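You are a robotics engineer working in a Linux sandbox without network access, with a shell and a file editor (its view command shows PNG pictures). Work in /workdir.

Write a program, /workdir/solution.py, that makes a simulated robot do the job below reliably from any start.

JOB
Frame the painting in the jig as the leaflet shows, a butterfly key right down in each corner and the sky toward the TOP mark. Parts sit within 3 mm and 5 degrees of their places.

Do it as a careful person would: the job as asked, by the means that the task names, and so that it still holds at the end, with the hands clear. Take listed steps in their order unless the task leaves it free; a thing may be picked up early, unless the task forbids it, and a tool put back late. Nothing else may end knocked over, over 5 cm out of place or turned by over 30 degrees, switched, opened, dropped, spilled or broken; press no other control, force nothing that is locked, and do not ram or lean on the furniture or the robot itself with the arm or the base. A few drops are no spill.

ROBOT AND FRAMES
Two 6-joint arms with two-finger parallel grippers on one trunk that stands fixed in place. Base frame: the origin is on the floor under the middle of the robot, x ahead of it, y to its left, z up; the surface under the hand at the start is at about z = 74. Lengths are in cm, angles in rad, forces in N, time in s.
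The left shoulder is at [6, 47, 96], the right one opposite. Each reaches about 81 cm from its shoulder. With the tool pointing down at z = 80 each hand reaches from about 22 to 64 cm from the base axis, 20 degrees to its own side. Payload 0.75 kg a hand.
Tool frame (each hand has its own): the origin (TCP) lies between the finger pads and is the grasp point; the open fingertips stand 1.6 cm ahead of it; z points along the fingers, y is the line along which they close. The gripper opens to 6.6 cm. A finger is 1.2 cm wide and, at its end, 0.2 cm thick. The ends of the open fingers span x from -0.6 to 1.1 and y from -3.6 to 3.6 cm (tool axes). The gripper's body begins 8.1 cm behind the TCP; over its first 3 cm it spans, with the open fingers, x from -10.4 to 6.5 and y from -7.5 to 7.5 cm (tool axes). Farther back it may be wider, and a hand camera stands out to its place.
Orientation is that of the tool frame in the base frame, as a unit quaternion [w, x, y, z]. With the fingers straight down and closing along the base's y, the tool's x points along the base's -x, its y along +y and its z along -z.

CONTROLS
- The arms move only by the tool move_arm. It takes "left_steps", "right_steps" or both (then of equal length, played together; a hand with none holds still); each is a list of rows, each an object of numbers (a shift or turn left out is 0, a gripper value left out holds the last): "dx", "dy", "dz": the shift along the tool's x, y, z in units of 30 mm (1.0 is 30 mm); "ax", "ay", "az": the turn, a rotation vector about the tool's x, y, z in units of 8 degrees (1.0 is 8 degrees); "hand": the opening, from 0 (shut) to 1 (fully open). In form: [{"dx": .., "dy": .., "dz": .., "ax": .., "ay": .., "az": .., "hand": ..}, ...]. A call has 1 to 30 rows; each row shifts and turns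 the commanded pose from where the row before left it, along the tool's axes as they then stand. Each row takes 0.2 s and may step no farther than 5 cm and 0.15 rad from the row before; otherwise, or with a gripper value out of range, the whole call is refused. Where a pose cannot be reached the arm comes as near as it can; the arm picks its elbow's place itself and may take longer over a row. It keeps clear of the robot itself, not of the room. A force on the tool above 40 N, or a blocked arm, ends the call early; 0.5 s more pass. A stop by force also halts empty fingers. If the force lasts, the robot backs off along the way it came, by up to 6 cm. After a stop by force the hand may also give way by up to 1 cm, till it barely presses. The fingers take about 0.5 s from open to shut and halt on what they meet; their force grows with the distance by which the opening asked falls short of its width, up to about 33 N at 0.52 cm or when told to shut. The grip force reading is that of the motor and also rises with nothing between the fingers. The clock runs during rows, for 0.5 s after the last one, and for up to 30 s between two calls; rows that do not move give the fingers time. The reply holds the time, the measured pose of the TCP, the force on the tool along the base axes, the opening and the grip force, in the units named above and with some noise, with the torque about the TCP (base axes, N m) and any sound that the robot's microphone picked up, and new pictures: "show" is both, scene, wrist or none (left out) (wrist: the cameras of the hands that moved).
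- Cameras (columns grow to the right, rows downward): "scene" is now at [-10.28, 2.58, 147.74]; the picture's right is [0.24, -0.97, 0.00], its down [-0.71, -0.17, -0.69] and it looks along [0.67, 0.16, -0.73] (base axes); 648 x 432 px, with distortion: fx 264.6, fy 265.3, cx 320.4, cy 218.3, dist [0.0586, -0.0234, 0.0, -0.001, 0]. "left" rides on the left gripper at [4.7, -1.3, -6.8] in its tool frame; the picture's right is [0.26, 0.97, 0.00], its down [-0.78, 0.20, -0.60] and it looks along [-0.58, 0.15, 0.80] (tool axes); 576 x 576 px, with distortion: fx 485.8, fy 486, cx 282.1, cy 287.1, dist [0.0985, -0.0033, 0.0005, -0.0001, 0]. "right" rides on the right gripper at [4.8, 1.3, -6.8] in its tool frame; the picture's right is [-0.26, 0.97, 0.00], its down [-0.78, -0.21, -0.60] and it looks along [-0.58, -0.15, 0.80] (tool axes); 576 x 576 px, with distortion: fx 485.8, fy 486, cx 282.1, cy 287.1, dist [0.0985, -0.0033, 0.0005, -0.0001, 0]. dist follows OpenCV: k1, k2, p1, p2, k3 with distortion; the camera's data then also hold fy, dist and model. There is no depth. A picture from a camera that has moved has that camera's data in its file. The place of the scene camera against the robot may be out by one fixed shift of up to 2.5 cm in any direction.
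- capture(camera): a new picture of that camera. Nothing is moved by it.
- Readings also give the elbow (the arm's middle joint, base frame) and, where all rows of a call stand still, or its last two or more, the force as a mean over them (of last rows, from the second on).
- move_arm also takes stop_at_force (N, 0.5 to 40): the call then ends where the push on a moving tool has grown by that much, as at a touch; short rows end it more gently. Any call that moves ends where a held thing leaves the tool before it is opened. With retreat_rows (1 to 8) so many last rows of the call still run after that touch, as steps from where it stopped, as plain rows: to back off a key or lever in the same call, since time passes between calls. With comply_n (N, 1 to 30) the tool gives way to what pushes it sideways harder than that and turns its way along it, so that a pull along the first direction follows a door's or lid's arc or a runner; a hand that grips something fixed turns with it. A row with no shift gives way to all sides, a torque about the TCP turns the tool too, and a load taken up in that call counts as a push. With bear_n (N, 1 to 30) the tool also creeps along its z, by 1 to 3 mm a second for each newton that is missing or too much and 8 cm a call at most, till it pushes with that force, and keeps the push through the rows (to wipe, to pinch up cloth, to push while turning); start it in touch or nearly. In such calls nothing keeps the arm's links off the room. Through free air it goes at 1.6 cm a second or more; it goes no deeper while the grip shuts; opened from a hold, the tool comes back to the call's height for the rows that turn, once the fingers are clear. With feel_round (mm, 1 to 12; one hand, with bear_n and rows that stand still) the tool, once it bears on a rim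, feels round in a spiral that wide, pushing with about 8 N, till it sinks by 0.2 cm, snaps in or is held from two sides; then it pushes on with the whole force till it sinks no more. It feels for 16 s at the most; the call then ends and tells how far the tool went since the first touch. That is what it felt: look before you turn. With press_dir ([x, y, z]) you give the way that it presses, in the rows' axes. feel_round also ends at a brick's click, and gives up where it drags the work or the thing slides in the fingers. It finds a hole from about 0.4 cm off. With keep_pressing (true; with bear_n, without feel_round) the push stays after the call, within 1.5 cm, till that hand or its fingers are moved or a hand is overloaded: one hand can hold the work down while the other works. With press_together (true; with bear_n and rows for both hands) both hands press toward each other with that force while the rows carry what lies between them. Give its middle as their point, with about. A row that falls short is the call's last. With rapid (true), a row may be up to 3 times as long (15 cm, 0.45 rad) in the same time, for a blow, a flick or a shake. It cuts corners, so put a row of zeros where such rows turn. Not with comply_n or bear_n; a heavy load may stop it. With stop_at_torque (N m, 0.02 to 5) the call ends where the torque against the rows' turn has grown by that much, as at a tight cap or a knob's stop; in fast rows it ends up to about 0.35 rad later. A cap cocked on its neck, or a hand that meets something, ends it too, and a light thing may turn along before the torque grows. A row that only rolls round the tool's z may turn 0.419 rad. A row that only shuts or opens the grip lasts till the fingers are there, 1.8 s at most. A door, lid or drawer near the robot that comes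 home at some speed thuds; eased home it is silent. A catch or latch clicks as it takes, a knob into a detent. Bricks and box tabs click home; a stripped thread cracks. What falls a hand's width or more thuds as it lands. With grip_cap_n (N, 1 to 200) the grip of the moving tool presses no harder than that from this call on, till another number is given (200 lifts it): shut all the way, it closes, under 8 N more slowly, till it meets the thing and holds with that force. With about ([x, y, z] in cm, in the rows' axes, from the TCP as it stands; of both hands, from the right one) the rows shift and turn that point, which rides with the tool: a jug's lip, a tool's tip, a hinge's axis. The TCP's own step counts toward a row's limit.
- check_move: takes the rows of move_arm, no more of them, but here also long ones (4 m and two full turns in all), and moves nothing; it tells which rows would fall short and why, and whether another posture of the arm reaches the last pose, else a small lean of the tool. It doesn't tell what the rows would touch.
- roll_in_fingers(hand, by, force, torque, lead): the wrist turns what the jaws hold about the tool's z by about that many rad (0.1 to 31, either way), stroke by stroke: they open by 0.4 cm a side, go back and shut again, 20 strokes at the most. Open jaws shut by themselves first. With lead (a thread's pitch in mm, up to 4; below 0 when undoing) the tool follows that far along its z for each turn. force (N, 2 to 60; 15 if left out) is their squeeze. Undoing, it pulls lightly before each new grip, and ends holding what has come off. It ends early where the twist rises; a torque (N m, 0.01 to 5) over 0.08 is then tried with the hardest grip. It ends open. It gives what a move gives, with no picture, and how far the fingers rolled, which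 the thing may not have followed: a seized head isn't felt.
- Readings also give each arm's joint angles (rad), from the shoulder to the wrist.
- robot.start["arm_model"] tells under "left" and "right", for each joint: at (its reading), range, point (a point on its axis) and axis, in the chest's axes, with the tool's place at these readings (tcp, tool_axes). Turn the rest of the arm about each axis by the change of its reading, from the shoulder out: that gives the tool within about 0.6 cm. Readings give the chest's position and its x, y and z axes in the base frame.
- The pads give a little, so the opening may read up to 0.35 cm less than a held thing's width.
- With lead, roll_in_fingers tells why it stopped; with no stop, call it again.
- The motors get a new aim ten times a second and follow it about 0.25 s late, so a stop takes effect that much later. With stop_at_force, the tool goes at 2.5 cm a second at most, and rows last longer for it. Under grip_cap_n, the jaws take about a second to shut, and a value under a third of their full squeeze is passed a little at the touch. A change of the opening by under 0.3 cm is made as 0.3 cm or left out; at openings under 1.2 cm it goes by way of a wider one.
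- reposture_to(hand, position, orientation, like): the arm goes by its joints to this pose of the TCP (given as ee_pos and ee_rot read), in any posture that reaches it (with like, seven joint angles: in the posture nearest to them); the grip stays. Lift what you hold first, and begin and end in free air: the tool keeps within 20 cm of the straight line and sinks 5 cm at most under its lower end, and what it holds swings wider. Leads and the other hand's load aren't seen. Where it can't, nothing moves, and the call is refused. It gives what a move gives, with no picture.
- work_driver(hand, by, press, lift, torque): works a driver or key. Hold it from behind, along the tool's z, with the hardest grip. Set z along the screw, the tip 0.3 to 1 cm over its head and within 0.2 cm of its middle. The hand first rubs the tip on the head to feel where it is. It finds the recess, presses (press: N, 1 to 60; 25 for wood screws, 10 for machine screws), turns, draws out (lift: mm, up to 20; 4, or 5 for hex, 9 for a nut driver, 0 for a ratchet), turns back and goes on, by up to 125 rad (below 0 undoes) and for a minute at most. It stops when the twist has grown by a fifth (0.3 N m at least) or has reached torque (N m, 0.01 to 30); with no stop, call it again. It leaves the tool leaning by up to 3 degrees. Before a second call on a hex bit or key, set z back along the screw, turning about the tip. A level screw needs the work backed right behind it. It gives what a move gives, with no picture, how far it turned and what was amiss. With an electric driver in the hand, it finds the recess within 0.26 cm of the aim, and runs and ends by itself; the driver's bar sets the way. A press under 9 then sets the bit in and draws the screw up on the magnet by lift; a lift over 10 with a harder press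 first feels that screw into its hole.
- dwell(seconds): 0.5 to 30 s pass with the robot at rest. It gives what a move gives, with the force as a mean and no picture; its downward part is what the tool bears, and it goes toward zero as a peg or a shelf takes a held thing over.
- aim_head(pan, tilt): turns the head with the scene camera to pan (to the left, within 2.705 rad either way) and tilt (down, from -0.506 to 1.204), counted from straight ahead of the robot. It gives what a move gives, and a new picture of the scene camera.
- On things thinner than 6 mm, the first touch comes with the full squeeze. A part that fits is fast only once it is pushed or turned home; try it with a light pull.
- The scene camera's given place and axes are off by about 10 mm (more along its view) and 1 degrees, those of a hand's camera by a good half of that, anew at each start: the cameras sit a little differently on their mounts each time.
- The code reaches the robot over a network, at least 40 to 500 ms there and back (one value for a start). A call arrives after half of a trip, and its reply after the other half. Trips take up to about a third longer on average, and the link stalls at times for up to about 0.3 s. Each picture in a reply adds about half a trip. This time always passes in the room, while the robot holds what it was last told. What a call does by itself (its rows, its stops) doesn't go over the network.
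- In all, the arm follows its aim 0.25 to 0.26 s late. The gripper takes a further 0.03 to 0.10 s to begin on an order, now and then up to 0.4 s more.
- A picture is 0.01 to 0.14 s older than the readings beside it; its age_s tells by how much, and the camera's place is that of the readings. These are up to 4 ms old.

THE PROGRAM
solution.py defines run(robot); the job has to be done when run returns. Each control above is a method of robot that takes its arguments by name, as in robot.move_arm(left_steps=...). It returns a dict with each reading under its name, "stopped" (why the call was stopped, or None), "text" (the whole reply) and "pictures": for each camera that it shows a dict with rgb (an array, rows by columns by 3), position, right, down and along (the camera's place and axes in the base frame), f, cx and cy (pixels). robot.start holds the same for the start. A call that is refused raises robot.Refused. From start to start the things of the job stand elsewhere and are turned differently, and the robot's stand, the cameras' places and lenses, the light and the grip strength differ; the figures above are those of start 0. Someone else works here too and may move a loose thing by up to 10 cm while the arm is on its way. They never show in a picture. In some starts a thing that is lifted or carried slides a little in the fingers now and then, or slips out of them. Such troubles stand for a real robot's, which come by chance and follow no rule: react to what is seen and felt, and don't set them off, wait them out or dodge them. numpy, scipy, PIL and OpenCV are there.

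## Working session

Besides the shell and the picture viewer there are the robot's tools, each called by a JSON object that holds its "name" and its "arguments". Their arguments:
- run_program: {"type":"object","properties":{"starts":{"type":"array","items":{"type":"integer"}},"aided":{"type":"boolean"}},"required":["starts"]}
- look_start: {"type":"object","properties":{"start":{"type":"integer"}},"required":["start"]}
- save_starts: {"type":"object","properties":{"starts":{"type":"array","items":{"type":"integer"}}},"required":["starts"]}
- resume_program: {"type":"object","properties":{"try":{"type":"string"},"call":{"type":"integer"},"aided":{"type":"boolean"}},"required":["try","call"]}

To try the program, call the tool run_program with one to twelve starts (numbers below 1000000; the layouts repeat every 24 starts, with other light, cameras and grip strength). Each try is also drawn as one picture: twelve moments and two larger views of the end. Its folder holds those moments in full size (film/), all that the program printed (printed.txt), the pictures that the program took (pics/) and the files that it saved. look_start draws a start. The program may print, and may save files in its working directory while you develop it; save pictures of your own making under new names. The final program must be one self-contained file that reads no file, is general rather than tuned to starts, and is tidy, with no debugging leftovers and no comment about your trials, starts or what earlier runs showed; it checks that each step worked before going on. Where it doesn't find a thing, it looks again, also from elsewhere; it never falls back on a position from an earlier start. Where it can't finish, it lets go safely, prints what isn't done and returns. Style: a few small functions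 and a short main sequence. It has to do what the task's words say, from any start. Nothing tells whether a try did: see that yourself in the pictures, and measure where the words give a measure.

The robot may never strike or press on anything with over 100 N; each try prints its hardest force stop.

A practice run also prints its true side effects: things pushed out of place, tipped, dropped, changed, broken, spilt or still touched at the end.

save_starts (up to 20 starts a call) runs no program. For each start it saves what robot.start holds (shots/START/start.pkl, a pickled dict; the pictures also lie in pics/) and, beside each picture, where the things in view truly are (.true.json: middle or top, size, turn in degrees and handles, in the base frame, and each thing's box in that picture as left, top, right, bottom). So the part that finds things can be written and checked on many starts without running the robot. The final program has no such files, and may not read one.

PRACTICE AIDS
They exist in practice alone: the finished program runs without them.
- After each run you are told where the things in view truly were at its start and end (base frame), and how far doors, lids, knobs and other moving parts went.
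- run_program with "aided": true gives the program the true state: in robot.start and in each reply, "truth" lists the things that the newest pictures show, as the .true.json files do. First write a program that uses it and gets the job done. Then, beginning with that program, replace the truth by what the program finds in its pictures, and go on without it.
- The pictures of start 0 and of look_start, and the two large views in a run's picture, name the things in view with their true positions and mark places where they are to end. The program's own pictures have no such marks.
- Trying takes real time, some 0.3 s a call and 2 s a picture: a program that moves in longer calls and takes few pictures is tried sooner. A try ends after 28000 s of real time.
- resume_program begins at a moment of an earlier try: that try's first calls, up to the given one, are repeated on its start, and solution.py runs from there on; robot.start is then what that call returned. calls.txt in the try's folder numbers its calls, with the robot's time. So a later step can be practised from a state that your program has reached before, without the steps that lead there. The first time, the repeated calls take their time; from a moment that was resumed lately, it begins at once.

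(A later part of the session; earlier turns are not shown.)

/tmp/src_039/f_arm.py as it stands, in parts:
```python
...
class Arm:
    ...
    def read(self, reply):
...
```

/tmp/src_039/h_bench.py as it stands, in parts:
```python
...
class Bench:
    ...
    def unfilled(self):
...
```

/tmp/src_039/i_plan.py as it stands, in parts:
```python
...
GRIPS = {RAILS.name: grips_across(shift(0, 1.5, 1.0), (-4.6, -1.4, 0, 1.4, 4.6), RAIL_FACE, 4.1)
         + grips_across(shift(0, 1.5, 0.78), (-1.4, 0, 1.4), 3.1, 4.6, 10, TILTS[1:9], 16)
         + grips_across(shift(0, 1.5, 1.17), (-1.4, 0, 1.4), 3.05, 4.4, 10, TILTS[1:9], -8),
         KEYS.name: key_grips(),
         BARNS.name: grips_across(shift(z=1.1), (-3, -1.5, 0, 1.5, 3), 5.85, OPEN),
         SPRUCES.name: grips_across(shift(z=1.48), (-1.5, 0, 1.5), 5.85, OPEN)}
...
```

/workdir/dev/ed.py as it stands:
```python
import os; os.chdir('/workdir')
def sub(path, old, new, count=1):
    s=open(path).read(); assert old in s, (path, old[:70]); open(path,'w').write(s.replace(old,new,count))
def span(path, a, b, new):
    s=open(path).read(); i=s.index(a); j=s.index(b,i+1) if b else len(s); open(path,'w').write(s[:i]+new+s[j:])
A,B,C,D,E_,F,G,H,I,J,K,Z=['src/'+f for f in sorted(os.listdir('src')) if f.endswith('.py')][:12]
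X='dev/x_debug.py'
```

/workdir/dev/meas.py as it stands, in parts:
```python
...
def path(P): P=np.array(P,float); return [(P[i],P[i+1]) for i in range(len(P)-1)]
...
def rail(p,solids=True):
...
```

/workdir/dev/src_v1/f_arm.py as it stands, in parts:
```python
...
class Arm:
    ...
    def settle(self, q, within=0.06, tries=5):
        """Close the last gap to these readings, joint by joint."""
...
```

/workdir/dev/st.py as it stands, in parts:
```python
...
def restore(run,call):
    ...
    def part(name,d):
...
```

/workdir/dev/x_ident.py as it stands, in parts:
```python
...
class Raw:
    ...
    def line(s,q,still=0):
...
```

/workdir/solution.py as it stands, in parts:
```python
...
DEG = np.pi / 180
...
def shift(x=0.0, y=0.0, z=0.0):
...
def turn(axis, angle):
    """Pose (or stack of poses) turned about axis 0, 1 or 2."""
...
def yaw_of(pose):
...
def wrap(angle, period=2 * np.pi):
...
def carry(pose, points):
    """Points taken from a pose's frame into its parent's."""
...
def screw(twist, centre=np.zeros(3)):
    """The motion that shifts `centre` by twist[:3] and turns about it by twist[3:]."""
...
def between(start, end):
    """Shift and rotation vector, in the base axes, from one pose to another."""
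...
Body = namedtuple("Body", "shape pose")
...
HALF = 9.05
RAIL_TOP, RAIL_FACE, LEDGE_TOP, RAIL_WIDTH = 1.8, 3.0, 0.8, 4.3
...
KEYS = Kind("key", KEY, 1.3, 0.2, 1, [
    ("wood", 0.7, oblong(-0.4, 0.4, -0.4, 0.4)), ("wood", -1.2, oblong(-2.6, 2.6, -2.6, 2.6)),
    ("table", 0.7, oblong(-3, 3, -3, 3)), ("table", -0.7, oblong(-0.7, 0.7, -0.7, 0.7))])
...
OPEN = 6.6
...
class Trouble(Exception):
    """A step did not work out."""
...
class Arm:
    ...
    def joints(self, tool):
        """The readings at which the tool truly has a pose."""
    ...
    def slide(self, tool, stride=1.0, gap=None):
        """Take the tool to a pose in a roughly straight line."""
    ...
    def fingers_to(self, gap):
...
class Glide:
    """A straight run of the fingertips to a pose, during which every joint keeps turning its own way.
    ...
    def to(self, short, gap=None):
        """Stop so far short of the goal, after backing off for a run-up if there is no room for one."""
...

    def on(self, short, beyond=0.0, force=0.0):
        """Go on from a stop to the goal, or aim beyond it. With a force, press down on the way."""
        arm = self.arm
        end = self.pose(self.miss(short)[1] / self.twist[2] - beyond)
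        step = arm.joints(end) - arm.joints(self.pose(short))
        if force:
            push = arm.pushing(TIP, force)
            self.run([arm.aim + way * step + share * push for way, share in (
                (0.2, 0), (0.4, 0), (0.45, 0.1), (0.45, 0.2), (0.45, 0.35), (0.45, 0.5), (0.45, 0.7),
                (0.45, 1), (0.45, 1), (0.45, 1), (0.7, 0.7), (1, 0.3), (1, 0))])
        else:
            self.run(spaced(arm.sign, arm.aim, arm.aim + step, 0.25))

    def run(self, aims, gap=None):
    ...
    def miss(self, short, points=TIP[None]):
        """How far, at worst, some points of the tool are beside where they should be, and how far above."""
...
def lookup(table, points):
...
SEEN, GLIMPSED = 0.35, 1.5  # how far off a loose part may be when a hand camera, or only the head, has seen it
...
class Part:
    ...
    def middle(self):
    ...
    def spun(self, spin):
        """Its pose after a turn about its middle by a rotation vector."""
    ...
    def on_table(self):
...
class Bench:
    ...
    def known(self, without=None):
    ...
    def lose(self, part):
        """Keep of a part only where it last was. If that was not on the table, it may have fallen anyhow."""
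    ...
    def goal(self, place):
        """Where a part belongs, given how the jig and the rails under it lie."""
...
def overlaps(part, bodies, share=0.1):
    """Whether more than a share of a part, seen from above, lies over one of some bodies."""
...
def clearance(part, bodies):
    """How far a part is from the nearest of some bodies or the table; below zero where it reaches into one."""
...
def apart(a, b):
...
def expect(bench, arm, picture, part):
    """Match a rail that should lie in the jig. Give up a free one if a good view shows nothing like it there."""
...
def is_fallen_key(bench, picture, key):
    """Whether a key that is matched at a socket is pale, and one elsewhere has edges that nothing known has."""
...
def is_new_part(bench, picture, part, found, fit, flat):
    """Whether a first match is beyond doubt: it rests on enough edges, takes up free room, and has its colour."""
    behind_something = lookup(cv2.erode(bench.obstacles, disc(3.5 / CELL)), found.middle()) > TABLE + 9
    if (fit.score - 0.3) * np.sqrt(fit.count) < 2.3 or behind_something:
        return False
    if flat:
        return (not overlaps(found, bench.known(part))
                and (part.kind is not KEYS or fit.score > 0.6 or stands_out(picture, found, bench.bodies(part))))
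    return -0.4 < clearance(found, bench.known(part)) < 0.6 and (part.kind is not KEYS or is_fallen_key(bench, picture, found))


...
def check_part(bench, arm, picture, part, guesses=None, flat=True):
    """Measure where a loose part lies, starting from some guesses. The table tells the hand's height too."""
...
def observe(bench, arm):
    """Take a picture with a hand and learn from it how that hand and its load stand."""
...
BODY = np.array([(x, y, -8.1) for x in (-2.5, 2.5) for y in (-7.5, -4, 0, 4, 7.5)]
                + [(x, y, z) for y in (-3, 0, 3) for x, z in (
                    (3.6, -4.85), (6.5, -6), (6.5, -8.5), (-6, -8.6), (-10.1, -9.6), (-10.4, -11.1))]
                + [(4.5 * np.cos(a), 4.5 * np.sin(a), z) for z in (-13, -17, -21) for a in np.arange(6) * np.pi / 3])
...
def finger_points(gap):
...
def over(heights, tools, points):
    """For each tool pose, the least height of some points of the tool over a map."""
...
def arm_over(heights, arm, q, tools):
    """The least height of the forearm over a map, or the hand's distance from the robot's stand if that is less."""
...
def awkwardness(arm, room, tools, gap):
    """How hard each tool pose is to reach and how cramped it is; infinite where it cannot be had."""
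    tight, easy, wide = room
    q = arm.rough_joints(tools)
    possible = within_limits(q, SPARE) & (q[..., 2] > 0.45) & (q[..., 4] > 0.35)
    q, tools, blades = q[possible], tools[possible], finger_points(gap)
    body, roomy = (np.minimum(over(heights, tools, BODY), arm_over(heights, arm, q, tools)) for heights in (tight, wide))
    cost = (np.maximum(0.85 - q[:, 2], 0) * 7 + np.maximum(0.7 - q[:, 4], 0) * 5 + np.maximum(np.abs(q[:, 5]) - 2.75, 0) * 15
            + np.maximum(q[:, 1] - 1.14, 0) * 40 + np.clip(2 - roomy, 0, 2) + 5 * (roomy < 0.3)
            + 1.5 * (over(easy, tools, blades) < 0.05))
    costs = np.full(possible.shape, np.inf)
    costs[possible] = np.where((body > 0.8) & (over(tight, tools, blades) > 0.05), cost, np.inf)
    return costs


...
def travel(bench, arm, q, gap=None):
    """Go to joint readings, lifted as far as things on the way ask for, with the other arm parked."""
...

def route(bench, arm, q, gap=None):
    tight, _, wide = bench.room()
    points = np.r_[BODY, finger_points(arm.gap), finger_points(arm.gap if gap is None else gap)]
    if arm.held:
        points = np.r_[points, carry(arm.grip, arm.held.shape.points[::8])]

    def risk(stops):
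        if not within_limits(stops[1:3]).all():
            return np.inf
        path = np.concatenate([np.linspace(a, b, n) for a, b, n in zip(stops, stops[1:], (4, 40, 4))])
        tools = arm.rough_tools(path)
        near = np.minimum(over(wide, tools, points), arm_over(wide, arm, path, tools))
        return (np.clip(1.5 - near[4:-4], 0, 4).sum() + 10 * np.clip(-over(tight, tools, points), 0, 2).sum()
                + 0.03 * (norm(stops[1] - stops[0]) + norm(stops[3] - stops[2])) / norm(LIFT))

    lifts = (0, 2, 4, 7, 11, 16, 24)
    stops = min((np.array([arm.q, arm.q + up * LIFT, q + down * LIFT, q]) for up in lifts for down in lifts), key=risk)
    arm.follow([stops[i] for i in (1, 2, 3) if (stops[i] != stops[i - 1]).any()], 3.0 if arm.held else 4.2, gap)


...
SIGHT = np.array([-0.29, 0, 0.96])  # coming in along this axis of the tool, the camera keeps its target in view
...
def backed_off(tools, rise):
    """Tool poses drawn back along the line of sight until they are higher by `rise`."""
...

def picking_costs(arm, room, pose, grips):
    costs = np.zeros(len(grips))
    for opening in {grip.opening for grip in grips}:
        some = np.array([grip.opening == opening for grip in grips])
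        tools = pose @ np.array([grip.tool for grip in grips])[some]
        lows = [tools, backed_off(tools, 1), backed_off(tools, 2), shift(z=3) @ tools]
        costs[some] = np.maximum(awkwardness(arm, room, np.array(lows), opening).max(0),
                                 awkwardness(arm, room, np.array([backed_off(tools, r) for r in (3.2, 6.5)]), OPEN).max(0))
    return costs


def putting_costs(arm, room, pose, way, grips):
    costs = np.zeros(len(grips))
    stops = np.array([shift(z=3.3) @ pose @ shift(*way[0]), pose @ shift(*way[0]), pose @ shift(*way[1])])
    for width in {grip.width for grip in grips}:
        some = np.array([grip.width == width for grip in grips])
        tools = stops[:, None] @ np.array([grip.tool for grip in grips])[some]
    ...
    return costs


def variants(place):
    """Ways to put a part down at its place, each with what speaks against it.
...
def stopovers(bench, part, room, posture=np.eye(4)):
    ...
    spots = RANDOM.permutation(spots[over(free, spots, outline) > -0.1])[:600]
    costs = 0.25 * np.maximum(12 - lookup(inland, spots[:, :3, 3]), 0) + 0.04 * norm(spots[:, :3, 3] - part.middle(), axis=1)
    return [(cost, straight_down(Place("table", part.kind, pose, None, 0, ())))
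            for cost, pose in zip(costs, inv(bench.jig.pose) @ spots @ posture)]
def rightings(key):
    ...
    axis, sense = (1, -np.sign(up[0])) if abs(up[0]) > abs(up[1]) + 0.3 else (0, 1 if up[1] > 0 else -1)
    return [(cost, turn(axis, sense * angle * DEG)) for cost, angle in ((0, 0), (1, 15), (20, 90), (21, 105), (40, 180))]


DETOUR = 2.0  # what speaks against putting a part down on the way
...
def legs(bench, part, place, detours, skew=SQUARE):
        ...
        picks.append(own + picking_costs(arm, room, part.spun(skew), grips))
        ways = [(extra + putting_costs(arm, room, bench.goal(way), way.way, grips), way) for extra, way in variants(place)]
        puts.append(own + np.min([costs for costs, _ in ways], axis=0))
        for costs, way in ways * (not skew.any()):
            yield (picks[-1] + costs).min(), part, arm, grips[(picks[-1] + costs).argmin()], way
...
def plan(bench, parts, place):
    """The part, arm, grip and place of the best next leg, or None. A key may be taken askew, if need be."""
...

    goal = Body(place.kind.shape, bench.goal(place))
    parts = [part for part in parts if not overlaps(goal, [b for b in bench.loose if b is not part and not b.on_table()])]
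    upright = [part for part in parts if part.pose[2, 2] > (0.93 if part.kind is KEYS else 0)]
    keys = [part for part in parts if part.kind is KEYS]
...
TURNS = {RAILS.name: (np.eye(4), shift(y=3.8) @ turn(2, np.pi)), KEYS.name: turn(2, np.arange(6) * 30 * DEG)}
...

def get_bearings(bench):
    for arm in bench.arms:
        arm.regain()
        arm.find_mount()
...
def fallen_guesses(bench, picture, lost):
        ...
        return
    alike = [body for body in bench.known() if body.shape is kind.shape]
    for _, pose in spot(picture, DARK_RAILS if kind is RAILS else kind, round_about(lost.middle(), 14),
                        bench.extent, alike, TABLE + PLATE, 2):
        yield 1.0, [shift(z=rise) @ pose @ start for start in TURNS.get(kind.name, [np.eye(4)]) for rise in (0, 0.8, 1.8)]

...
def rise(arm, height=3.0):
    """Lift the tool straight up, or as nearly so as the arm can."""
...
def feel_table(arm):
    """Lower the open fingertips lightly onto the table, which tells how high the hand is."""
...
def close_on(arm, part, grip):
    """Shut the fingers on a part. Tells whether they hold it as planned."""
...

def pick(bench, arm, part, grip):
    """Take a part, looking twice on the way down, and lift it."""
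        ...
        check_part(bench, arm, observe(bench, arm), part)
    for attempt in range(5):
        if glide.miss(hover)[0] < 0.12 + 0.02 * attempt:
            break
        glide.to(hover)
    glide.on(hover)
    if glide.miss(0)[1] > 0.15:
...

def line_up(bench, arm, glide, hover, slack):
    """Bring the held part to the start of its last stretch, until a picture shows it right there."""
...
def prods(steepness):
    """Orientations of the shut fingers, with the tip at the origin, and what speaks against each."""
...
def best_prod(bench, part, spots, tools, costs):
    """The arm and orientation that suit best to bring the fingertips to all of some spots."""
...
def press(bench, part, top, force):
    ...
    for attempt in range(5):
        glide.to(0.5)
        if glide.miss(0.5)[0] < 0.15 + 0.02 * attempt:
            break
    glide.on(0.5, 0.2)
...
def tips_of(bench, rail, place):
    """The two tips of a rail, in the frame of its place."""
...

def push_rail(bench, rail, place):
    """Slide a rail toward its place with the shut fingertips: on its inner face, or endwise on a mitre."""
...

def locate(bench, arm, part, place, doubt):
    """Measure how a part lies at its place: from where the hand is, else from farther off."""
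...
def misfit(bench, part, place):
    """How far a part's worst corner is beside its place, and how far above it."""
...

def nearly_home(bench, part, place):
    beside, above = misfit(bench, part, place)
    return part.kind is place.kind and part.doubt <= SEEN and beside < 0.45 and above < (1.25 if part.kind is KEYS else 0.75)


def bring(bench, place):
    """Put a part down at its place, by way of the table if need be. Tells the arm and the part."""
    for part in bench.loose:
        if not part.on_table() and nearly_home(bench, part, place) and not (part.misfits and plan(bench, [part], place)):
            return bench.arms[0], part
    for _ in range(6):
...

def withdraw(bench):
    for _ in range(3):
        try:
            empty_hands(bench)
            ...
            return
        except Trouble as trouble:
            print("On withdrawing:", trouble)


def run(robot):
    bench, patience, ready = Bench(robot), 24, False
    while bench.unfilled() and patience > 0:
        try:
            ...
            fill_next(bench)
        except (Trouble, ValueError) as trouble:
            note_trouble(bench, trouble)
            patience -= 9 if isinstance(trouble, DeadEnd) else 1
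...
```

```bash
cd /workdir; python3 - <<'EOF'
import sys; sys.path.insert(0,'dev')
from ed import *
# ---- skills
span(K, 'def pick(', 'def line_up(', '''def see_again(bench, arm, part):
    """Look whether a part still lies about where it did, and measure it anew."""
    picture, before = observe(bench, arm), part.pose
    if not check_part(bench, arm, picture, part):
        bench.lose(part)
        raise Trouble(f"the {part.kind.name} is not where it was")
    if apart(before, part.pose) > 2 or norm(between(before, part.pose)[3:]) > 15 * DEG:
        raise Trouble(f"the {part.kind.name} has moved")


def straddle(bench, arm, part, grip):
    """Bring the open fingers to both sides of a part, looking twice on the way down."""
    way = (part.spun(grip.skew) @ grip.tool)[:3, :3] @ SIGHT
    glide = Glide(arm, lambda: part.spun(grip.skew) @ grip.tool, way)
    depth = carry(part.pose, part.shape.corners)[:, 2].max() - carry(glide.pose(0), finger_points(0))[:, 2].min()
    far, near, hover = np.array([6.5, 3.2, min(depth + 0.4, 2.2)]) / -way[2]
    travel(bench, arm, arm.joints(glide.pose(far)), OPEN)
    for stop, gap in ((near, OPEN), (hover, grip.opening)):
        see_again(bench, arm, part)
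        glide.to(stop, gap)
    if part.on_table() and (part.kind is KEYS or abs(grip.tool[2, 1]) > 0.2):
        feel_table(arm)
        glide.to(hover)
        check_part(bench, arm, observe(bench, arm), part)
    glide.settle(hover, 0.12)
    glide.on(hover)
    if glide.miss(0)[1] > 0.15:
        glide.on(0)


def pick(bench, arm, part, grip):
    """Take a part and lift it."""
    straddle(bench, arm, part, grip)
    if not close_on(arm, part, grip):
        arm.fingers_to(grip.opening)
        rise(arm)
        raise Trouble(f"the grip on the {part.kind.name} failed")
    bench.loose.remove(part)
    arm.held = part
    arm.grip = arm.taken = inv(arm.tool()) @ part.spun(grip.skew)
    rise(arm)


''')
sub(K, '''    for attempt in range(5):
        glide.to(0.5)
        if glide.miss(0.5)[0] < 0.15 + 0.02 * attempt:
            break
''', '''    glide.to(0.5)
    glide.settle(0.5, 0.15)
''')
sub(F, '''    def on(self, short, beyond=0.0, force=0.0):
''', '''    def settle(self, short, slack):
        """Repeat a stop until the fingertips are near enough to their line."""
        for attempt in range(5):
            if self.miss(short)[0] < slack + 0.02 * attempt:
                break
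            self.to(short)

    def on(self, short, beyond=0.0, force=0.0):
''')
span(K, 'def push_rail(', 'def locate(', '''def where_to_push(tips):
    """A point on a rail's inner face or on a mitre, the normal there, and the tip that is nearer to its place."""
    if tips[:, 1].max() > 0.15:
        end = 1 if tips[1, 1] > tips[0, 1] else -1
        face, normal = np.array([1.3 * end, RAIL_FACE, 1.0]), np.array([0, 1, 0])
    else:
        end = np.sign(tips[:, 0].sum())
        face, normal = np.array([6.65 * end, 2.4, 1.0]), np.array([end, 1, 0]) / np.sqrt(2)
    return face, normal, np.array([-end * HALF, 0, 0])


def swing(start, goal, pivot):
    """Poses on the way to a goal, turning about a point of the part while that point goes straight."""
    twist = np.r_[carry(goal, pivot) - carry(start, pivot), 0, 0, wrap(yaw_of(goal) - yaw_of(start))]
    return [screw(twist * share, carry(start, pivot)) @ start for share in np.linspace(0, 1, 5)]


def push_rail(bench, rail, place):
    """Slide a rail toward its place with the shut fingertips. Tells the arm."""
    goal, (tools, costs) = bench.goal(place), prods(0.5)
    face, normal, pivot = where_to_push(tips_of(bench, rail, place))
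    spots = [carry(pose, face + 0.3 * normal) for pose in swing(rail.pose, goal, pivot)[::2]]
    arm, tool = best_prod(bench, rail, [carry(rail.pose, face + normal) + (0, 0, 3), *spots],
                          tools, costs + 3 * np.abs(tools[:, 2, 0]))

    def touching(pose, clear=0.0):
        blade, outward = carry(tool, finger_points(0)), pose[:3, :3] @ normal
        low = blade[blade[:, 2] < 0.7]
        contact = low[(low @ outward).argmin()] * [1, 1, 0]
        return shift(*carry(pose, face) - contact + clear * outward) @ tool

    travel(bench, arm, arm.joints(shift(z=3) @ touching(rail.pose, 0.5)), 0)
    expect(bench, arm, observe(bench, arm), rail)
    arm.slide(touching(rail.pose, 0.5))
    for pose in swing(rail.pose, goal, pivot)[1:]:
        arm.slide(touching(pose), 0.4)
    if normal[0] == 0:
        arm.slide(touching(goal, -0.2), 0.4)
    arm.slide(touching(goal, 0.3))
    rise(arm)
    return arm


''')
# ---- long lines and docstrings
sub(H, '''    return -0.4 < clearance(found, bench.known(part)) < 0.6 and (part.kind is not KEYS or is_fallen_key(bench, picture, found))
''', '''    return (-0.4 < clearance(found, bench.known(part)) < 0.6
            and (part.kind is not KEYS or is_fallen_key(bench, picture, found)))
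''')
sub(I, '''    body, roomy = (np.minimum(over(heights, tools, BODY), arm_over(heights, arm, q, tools)) for heights in (tight, wide))
    cost = (np.maximum(0.85 - q[:, 2], 0) * 7 + np.maximum(0.7 - q[:, 4], 0) * 5 + np.maximum(np.abs(q[:, 5]) - 2.75, 0) * 15
            + np.maximum(q[:, 1] - 1.14, 0) * 40 + np.clip(2 - roomy, 0, 2) + 5 * (roomy < 0.3)
            + 1.5 * (over(easy, tools, blades) < 0.05))
''', '''    body, roomy = (np.minimum(over(heights, tools, BODY), arm_over(heights, arm, q, tools))
                   for heights in (tight, wide))
    strains = np.maximum([q[:, 1] - 1.14, 0.85 - q[:, 2], 0.7 - q[:, 4], np.abs(q[:, 5]) - 2.75], 0)
    cost = ((40, 7, 5, 15) @ strains + np.clip(2 - roomy, 0, 2) + 5 * (roomy < 0.3)
            + 1.5 * (over(easy, tools, blades) < 0.05))
''')
sub(I, '''def route(bench, arm, q, gap=None):
''', '''def route(bench, arm, q, gap=None):
    """Go to joint readings: up, across and down, as low as is safe."""
''')
sub(I, '''def picking_costs(arm, room, pose, grips):
''', '''def picking_costs(arm, room, pose, grips):
    """For each grip, the worst awkwardness on the way down to a part and up again."""
''')
sub(I, '''        lows = [tools, backed_off(tools, 1), backed_off(tools, 2), shift(z=3) @ tools]
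        costs[some] = np.maximum(awkwardness(arm, room, np.array(lows), opening).max(0),
                                 awkwardness(arm, room, np.array([backed_off(tools, r) for r in (3.2, 6.5)]), OPEN).max(0))
''', '''        lows = np.array([tools, backed_off(tools, 1), backed_off(tools, 2), shift(z=3) @ tools])
        highs = np.array([backed_off(tools, 3.2), backed_off(tools, 6.5)])
        costs[some] = np.r_[awkwardness(arm, room, lows, opening), awkwardness(arm, room, highs, OPEN)].max(0)
''')
sub(I, '''def putting_costs(arm, room, pose, way, grips):
''', '''def putting_costs(arm, room, pose, way, grips):
    """For each grip, the worst awkwardness on the way down to a pose."""
''')
sub(I, '''    costs = 0.25 * np.maximum(12 - lookup(inland, spots[:, :3, 3]), 0) + 0.04 * norm(spots[:, :3, 3] - part.middle(), axis=1)
''', '''    points = spots[:, :3, 3]
    costs = 0.25 * np.maximum(12 - lookup(inland, points), 0) + 0.04 * norm(points - part.middle(), axis=1)
''')
sub(I, '''    return [(cost, turn(axis, sense * angle * DEG)) for cost, angle in ((0, 0), (1, 15), (20, 90), (21, 105), (40, 180))]
''', '''    return [(cost, turn(axis, sense * angle * DEG))
            for cost, angle in ((0, 0), (1, 15), (20, 90), (21, 105), (40, 180))]
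''')
sub(I, '''        ways = [(extra + putting_costs(arm, room, bench.goal(way), way.way, grips), way) for extra, way in variants(place)]
''', '''        ways = [(extra + putting_costs(arm, room, bench.goal(way), way.way, grips), way)
                for extra, way in variants(place)]
''')
sub(I, '''    goal = Body(place.kind.shape, bench.goal(place))
    parts = [part for part in parts if not overlaps(goal, [b for b in bench.loose if b is not part and not b.on_table()])]
''', '''    goal, astray = Body(place.kind.shape, bench.goal(place)), [b for b in bench.loose if not b.on_table()]
    parts = [part for part in parts if not overlaps(goal, [b for b in astray if b is not part])]
''')
sub(J, '''    alike = [body for body in bench.known() if body.shape is kind.shape]
''', '''    alike, starts = [body for body in bench.known() if body.shape is kind.shape], TURNS.get(kind.name, [np.eye(4)])
''')
sub(J, '''for start in TURNS.get(kind.name, [np.eye(4)]) for rise in (0, 0.8, 1.8)]''', '''for start in starts for rise in (0, 0.8, 1.8)]''')
sub(J, '''def get_bearings(bench):
''', '''def get_bearings(bench):
    """Measure the hands' cameras, find the jig and the parts with the head, and let both arms meet the jig."""
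''')
sub(Z, '''def nearly_home(bench, part, place):
    beside, above = misfit(bench, part, place)
    return part.kind is place.kind and part.doubt <= SEEN and beside < 0.45 and above < (1.25 if part.kind is KEYS else 0.75)
''', '''def nearly_home(bench, part, place):
    """Whether a part lies so near to a place that a push may do."""
    beside, above = misfit(bench, part, place)
    return (part.kind is place.kind and part.doubt <= SEEN
            and beside < 0.45 and above < (1.25 if part.kind is KEYS else 0.75))
''')
sub(Z, '''        if not part.on_table() and nearly_home(bench, part, place) and not (part.misfits and plan(bench, [part], place)):
''', '''        there = not part.on_table() and nearly_home(bench, part, place)
        if there and not (part.misfits and plan(bench, [part], place)):
''')
sub(Z, '''def withdraw(bench):
''', '''def withdraw(bench):
    """Put down whatever is held, and park both arms."""
''')
sub(Z, '''        except Trouble as trouble:
            print("On withdrawing:", trouble)''', '''        except (Trouble, ValueError) as trouble:
            print("On withdrawing:", trouble)''')
sub(Z, '''def run(robot):
''', '''def run(robot):
    """Fill the places in the leaflet's order, taking setbacks in stride up to a point."""
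''')
EOF
python3 dev/build.py final; awk 'length>120{print FILENAME": "FNR}' solution.py; diff -r /tmp/src_039 src | grep -c '^[<>]'; cat dev/t_plan.py | head -40; cat dev/st.py
```

```text
165
from t_spot import *
class R: pass
def bench_for(st):
    r=pickle.load(open(f'../shots/{st}/start.pkl','rb')); rob=R(); rob.start=r
    b=Bench(rob); J=pickle.load(open('jigs.pkl','rb'))[st]; b.jig=Body(JIG,planar(*J,75.2,0))
    tr=truth(st)
    for k in (RAILS,KEYS,BARNS,SPRUCES): b.loose+=[Part(k,true_pose(t),SEEN) for t in tr if t['name']==NAMES[k.name]]
    b.extent=(GRID[...,0]>26)&(GRID[...,0]<85)&(GRID[...,1]>-42)
    H=np.full(b.extent.shape,74,np.float32)
    H[(GRID[...,0]>36)&(GRID[...,0]<55)&(GRID[...,1]>42)]=80
    H[(GRID[...,0]>max(J[0]+17,66))&(GRID[...,1]>J[1]-15)]=100
    H[GRID[...,0]<23]=78
    b.obstacles=H
    return b
def desc(g):
    t=-np.arcsin(g.tool[2,0])/DEG; return 't%d x%.1f w%.0f'%(round(t),carry(g.tool,TIP)[0],g.width)
if __name__=='__main__':
  for st in map(int,sys.argv[1:]):
    b=bench_for(st); out=[]; t0=time.time()
    for place in PLACES:
        c=[p for p in b.loose if p.kind is place.kind]
        if not c: continue
        part=min(c,key=lambda p:apart(p.pose,b.goal(place))); o=''
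        try:
          for n in range(4):
            arm,g,way=plan(b,part,place); part.pose=b.goal(way)
            o+='%s(%s)'%(arm.side[0],desc(g))
            if way.name!='table': o+=' yaw%d'%round(wrap(yaw_of(way.pose)-yaw_of(place.pose),np.pi)/DEG) if place is TOP else ''; break
            o+='>%s>'%part.pose[:2,3].round().astype(int)
        except Trouble as e: o+='FAIL'
        part.pose=b.goal(place); b.loose.remove(part); b.fitted[place.name]=part; out.append(''.join(w[0] for w in place.name.split())+':'+o)
    print(st,b.jig.pose[:2,3].round(),' '.join(out),round(time.time()-t0))
import sys; sys.path.insert(0,'/workdir/dev')
from lib import *
import zlib
def restore(run,call):
    st=pickle.loads(zlib.decompress(open(glob.glob('/workdir/runs/%s/state_%d.pkz'%(run,call))[0],'rb').read()))
    b=Bench.__new__(Bench); b.arms=[]
    def part(name,d):
        p=Part({k.name:k for k in KINDS}[name],d['pose'],d['doubt']); vars(p).update(d); return p
    for d in st['arms']:
        a=Arm.__new__(Arm); vars(a).update(d); a.held=None; b.arms.append(a)
    b.jig=Body(JIG,st['jig']); b.extent=np.unpackbits(st['extent']).reshape(GRID.shape[:2])>0
    b.obstacles=(st['obstacles']/5+TABLE).astype(np.float32); b.head_fix=st['head_fix']; b.lost_at,f,b.key_fell=st.get('more',(np.zeros(3),None,False)); b.fallen=[part(*p) for p in ([f] if isinstance(f,tuple) else f or [])]; b.setbacks=Counter(); b.unfound=[]
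    b.loose=[part(*p) for p in st['loose']]; b.fitted={k:part(*p) for k,p in st['fitted'].items()}
    return b
def drawmap(b,without=None):
    h=b.room(without)[0]; im=cv2.applyColorMap(np.clip((h-TABLE)*12+40*(h>TABLE+.01),0,255).astype(np.uint8),cv2.COLORMAP_TURBO); im[~b.extent]//=2
    return cv2.resize(im[40:520,60:360].transpose(1,0,2)[::-1,::-1],None,fx=1.7,fy=1.7,interpolation=cv2.INTER_NEAREST)
```

```bash
cd /workdir/dev; head -12 lib.py; cat > t_same.py <<'EOF'
import sys,glob,re,time
from st import *
import lib
old={}; exec(''.join(open(f).read() for f in sorted(glob.glob('/tmp/src_039/[a-z]_*.py'))),old)
for run in ('039_start150','039_start162'):
    calls=sorted(int(re.findall(r'state_(\d+)',f)[0]) for f in glob.glob('/workdir/runs/%s/state_*'%run))
    for c in calls[:6:2]:
        b=restore(run,c); place=b.unfilled()[0]; part=[p for p in b.loose if p.kind is place.kind][0]
        room=b.room(part); g=GRIPS[part.kind.name]
        for arm in b.arms:
            a=picking_costs(arm,room,part.pose,g); o=old['picking_costs'](arm,room,part.pose,g)
            print(run,c,np.isfinite(a).sum(),np.allclose(a,o))
EOF
python3 t_same.py; cd ..; python3 dev/build.py
```

```text
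import glob,os,sys
_src=os.path.join(os.path.dirname(os.path.abspath(__file__)),'..','src')
for _f in sorted(glob.glob(_src+'/[a-y]_*.py')): exec(compile(open(_f).read(),_f,'exec'))
import pickle,time,json
from montage import montage
np.set_printoptions(precision=2,suppress=True,linewidth=190)
def read_pose(r,side):
    q=r[side+'_ee_rot']; M=shift(*r[side+'_ee_pos']); M[:3,:3]=Rotation.from_quat([*q[1:],q[0]]).as_matrix(); return M
def overlay(pic,bodies,motion=np.eye(4),screens=(),g=.7,s=1,im=None,col=(0,255,0)):
    if im is None:
        im=(255*(pic.rgb[...,::-1]/255.)**g).astype(np.uint8); im[~pic.clear]//=2
        if s!=1: im=cv2.resize(im,None,fx=s,fy=s,interpolation=cv2.INTER_CUBIC)
039_start150 26 183 True
039_start150 26 0 True
039_start150 90 183 True
039_start150 90 6 True
039_start150 158 0 True
039_start150 158 67 True
039_start162 27 130 True
039_start162 27 0 True
039_start162 102 81 True
039_start162 102 0 True
039_start162 175 0 True
039_start162 175 70 True
```

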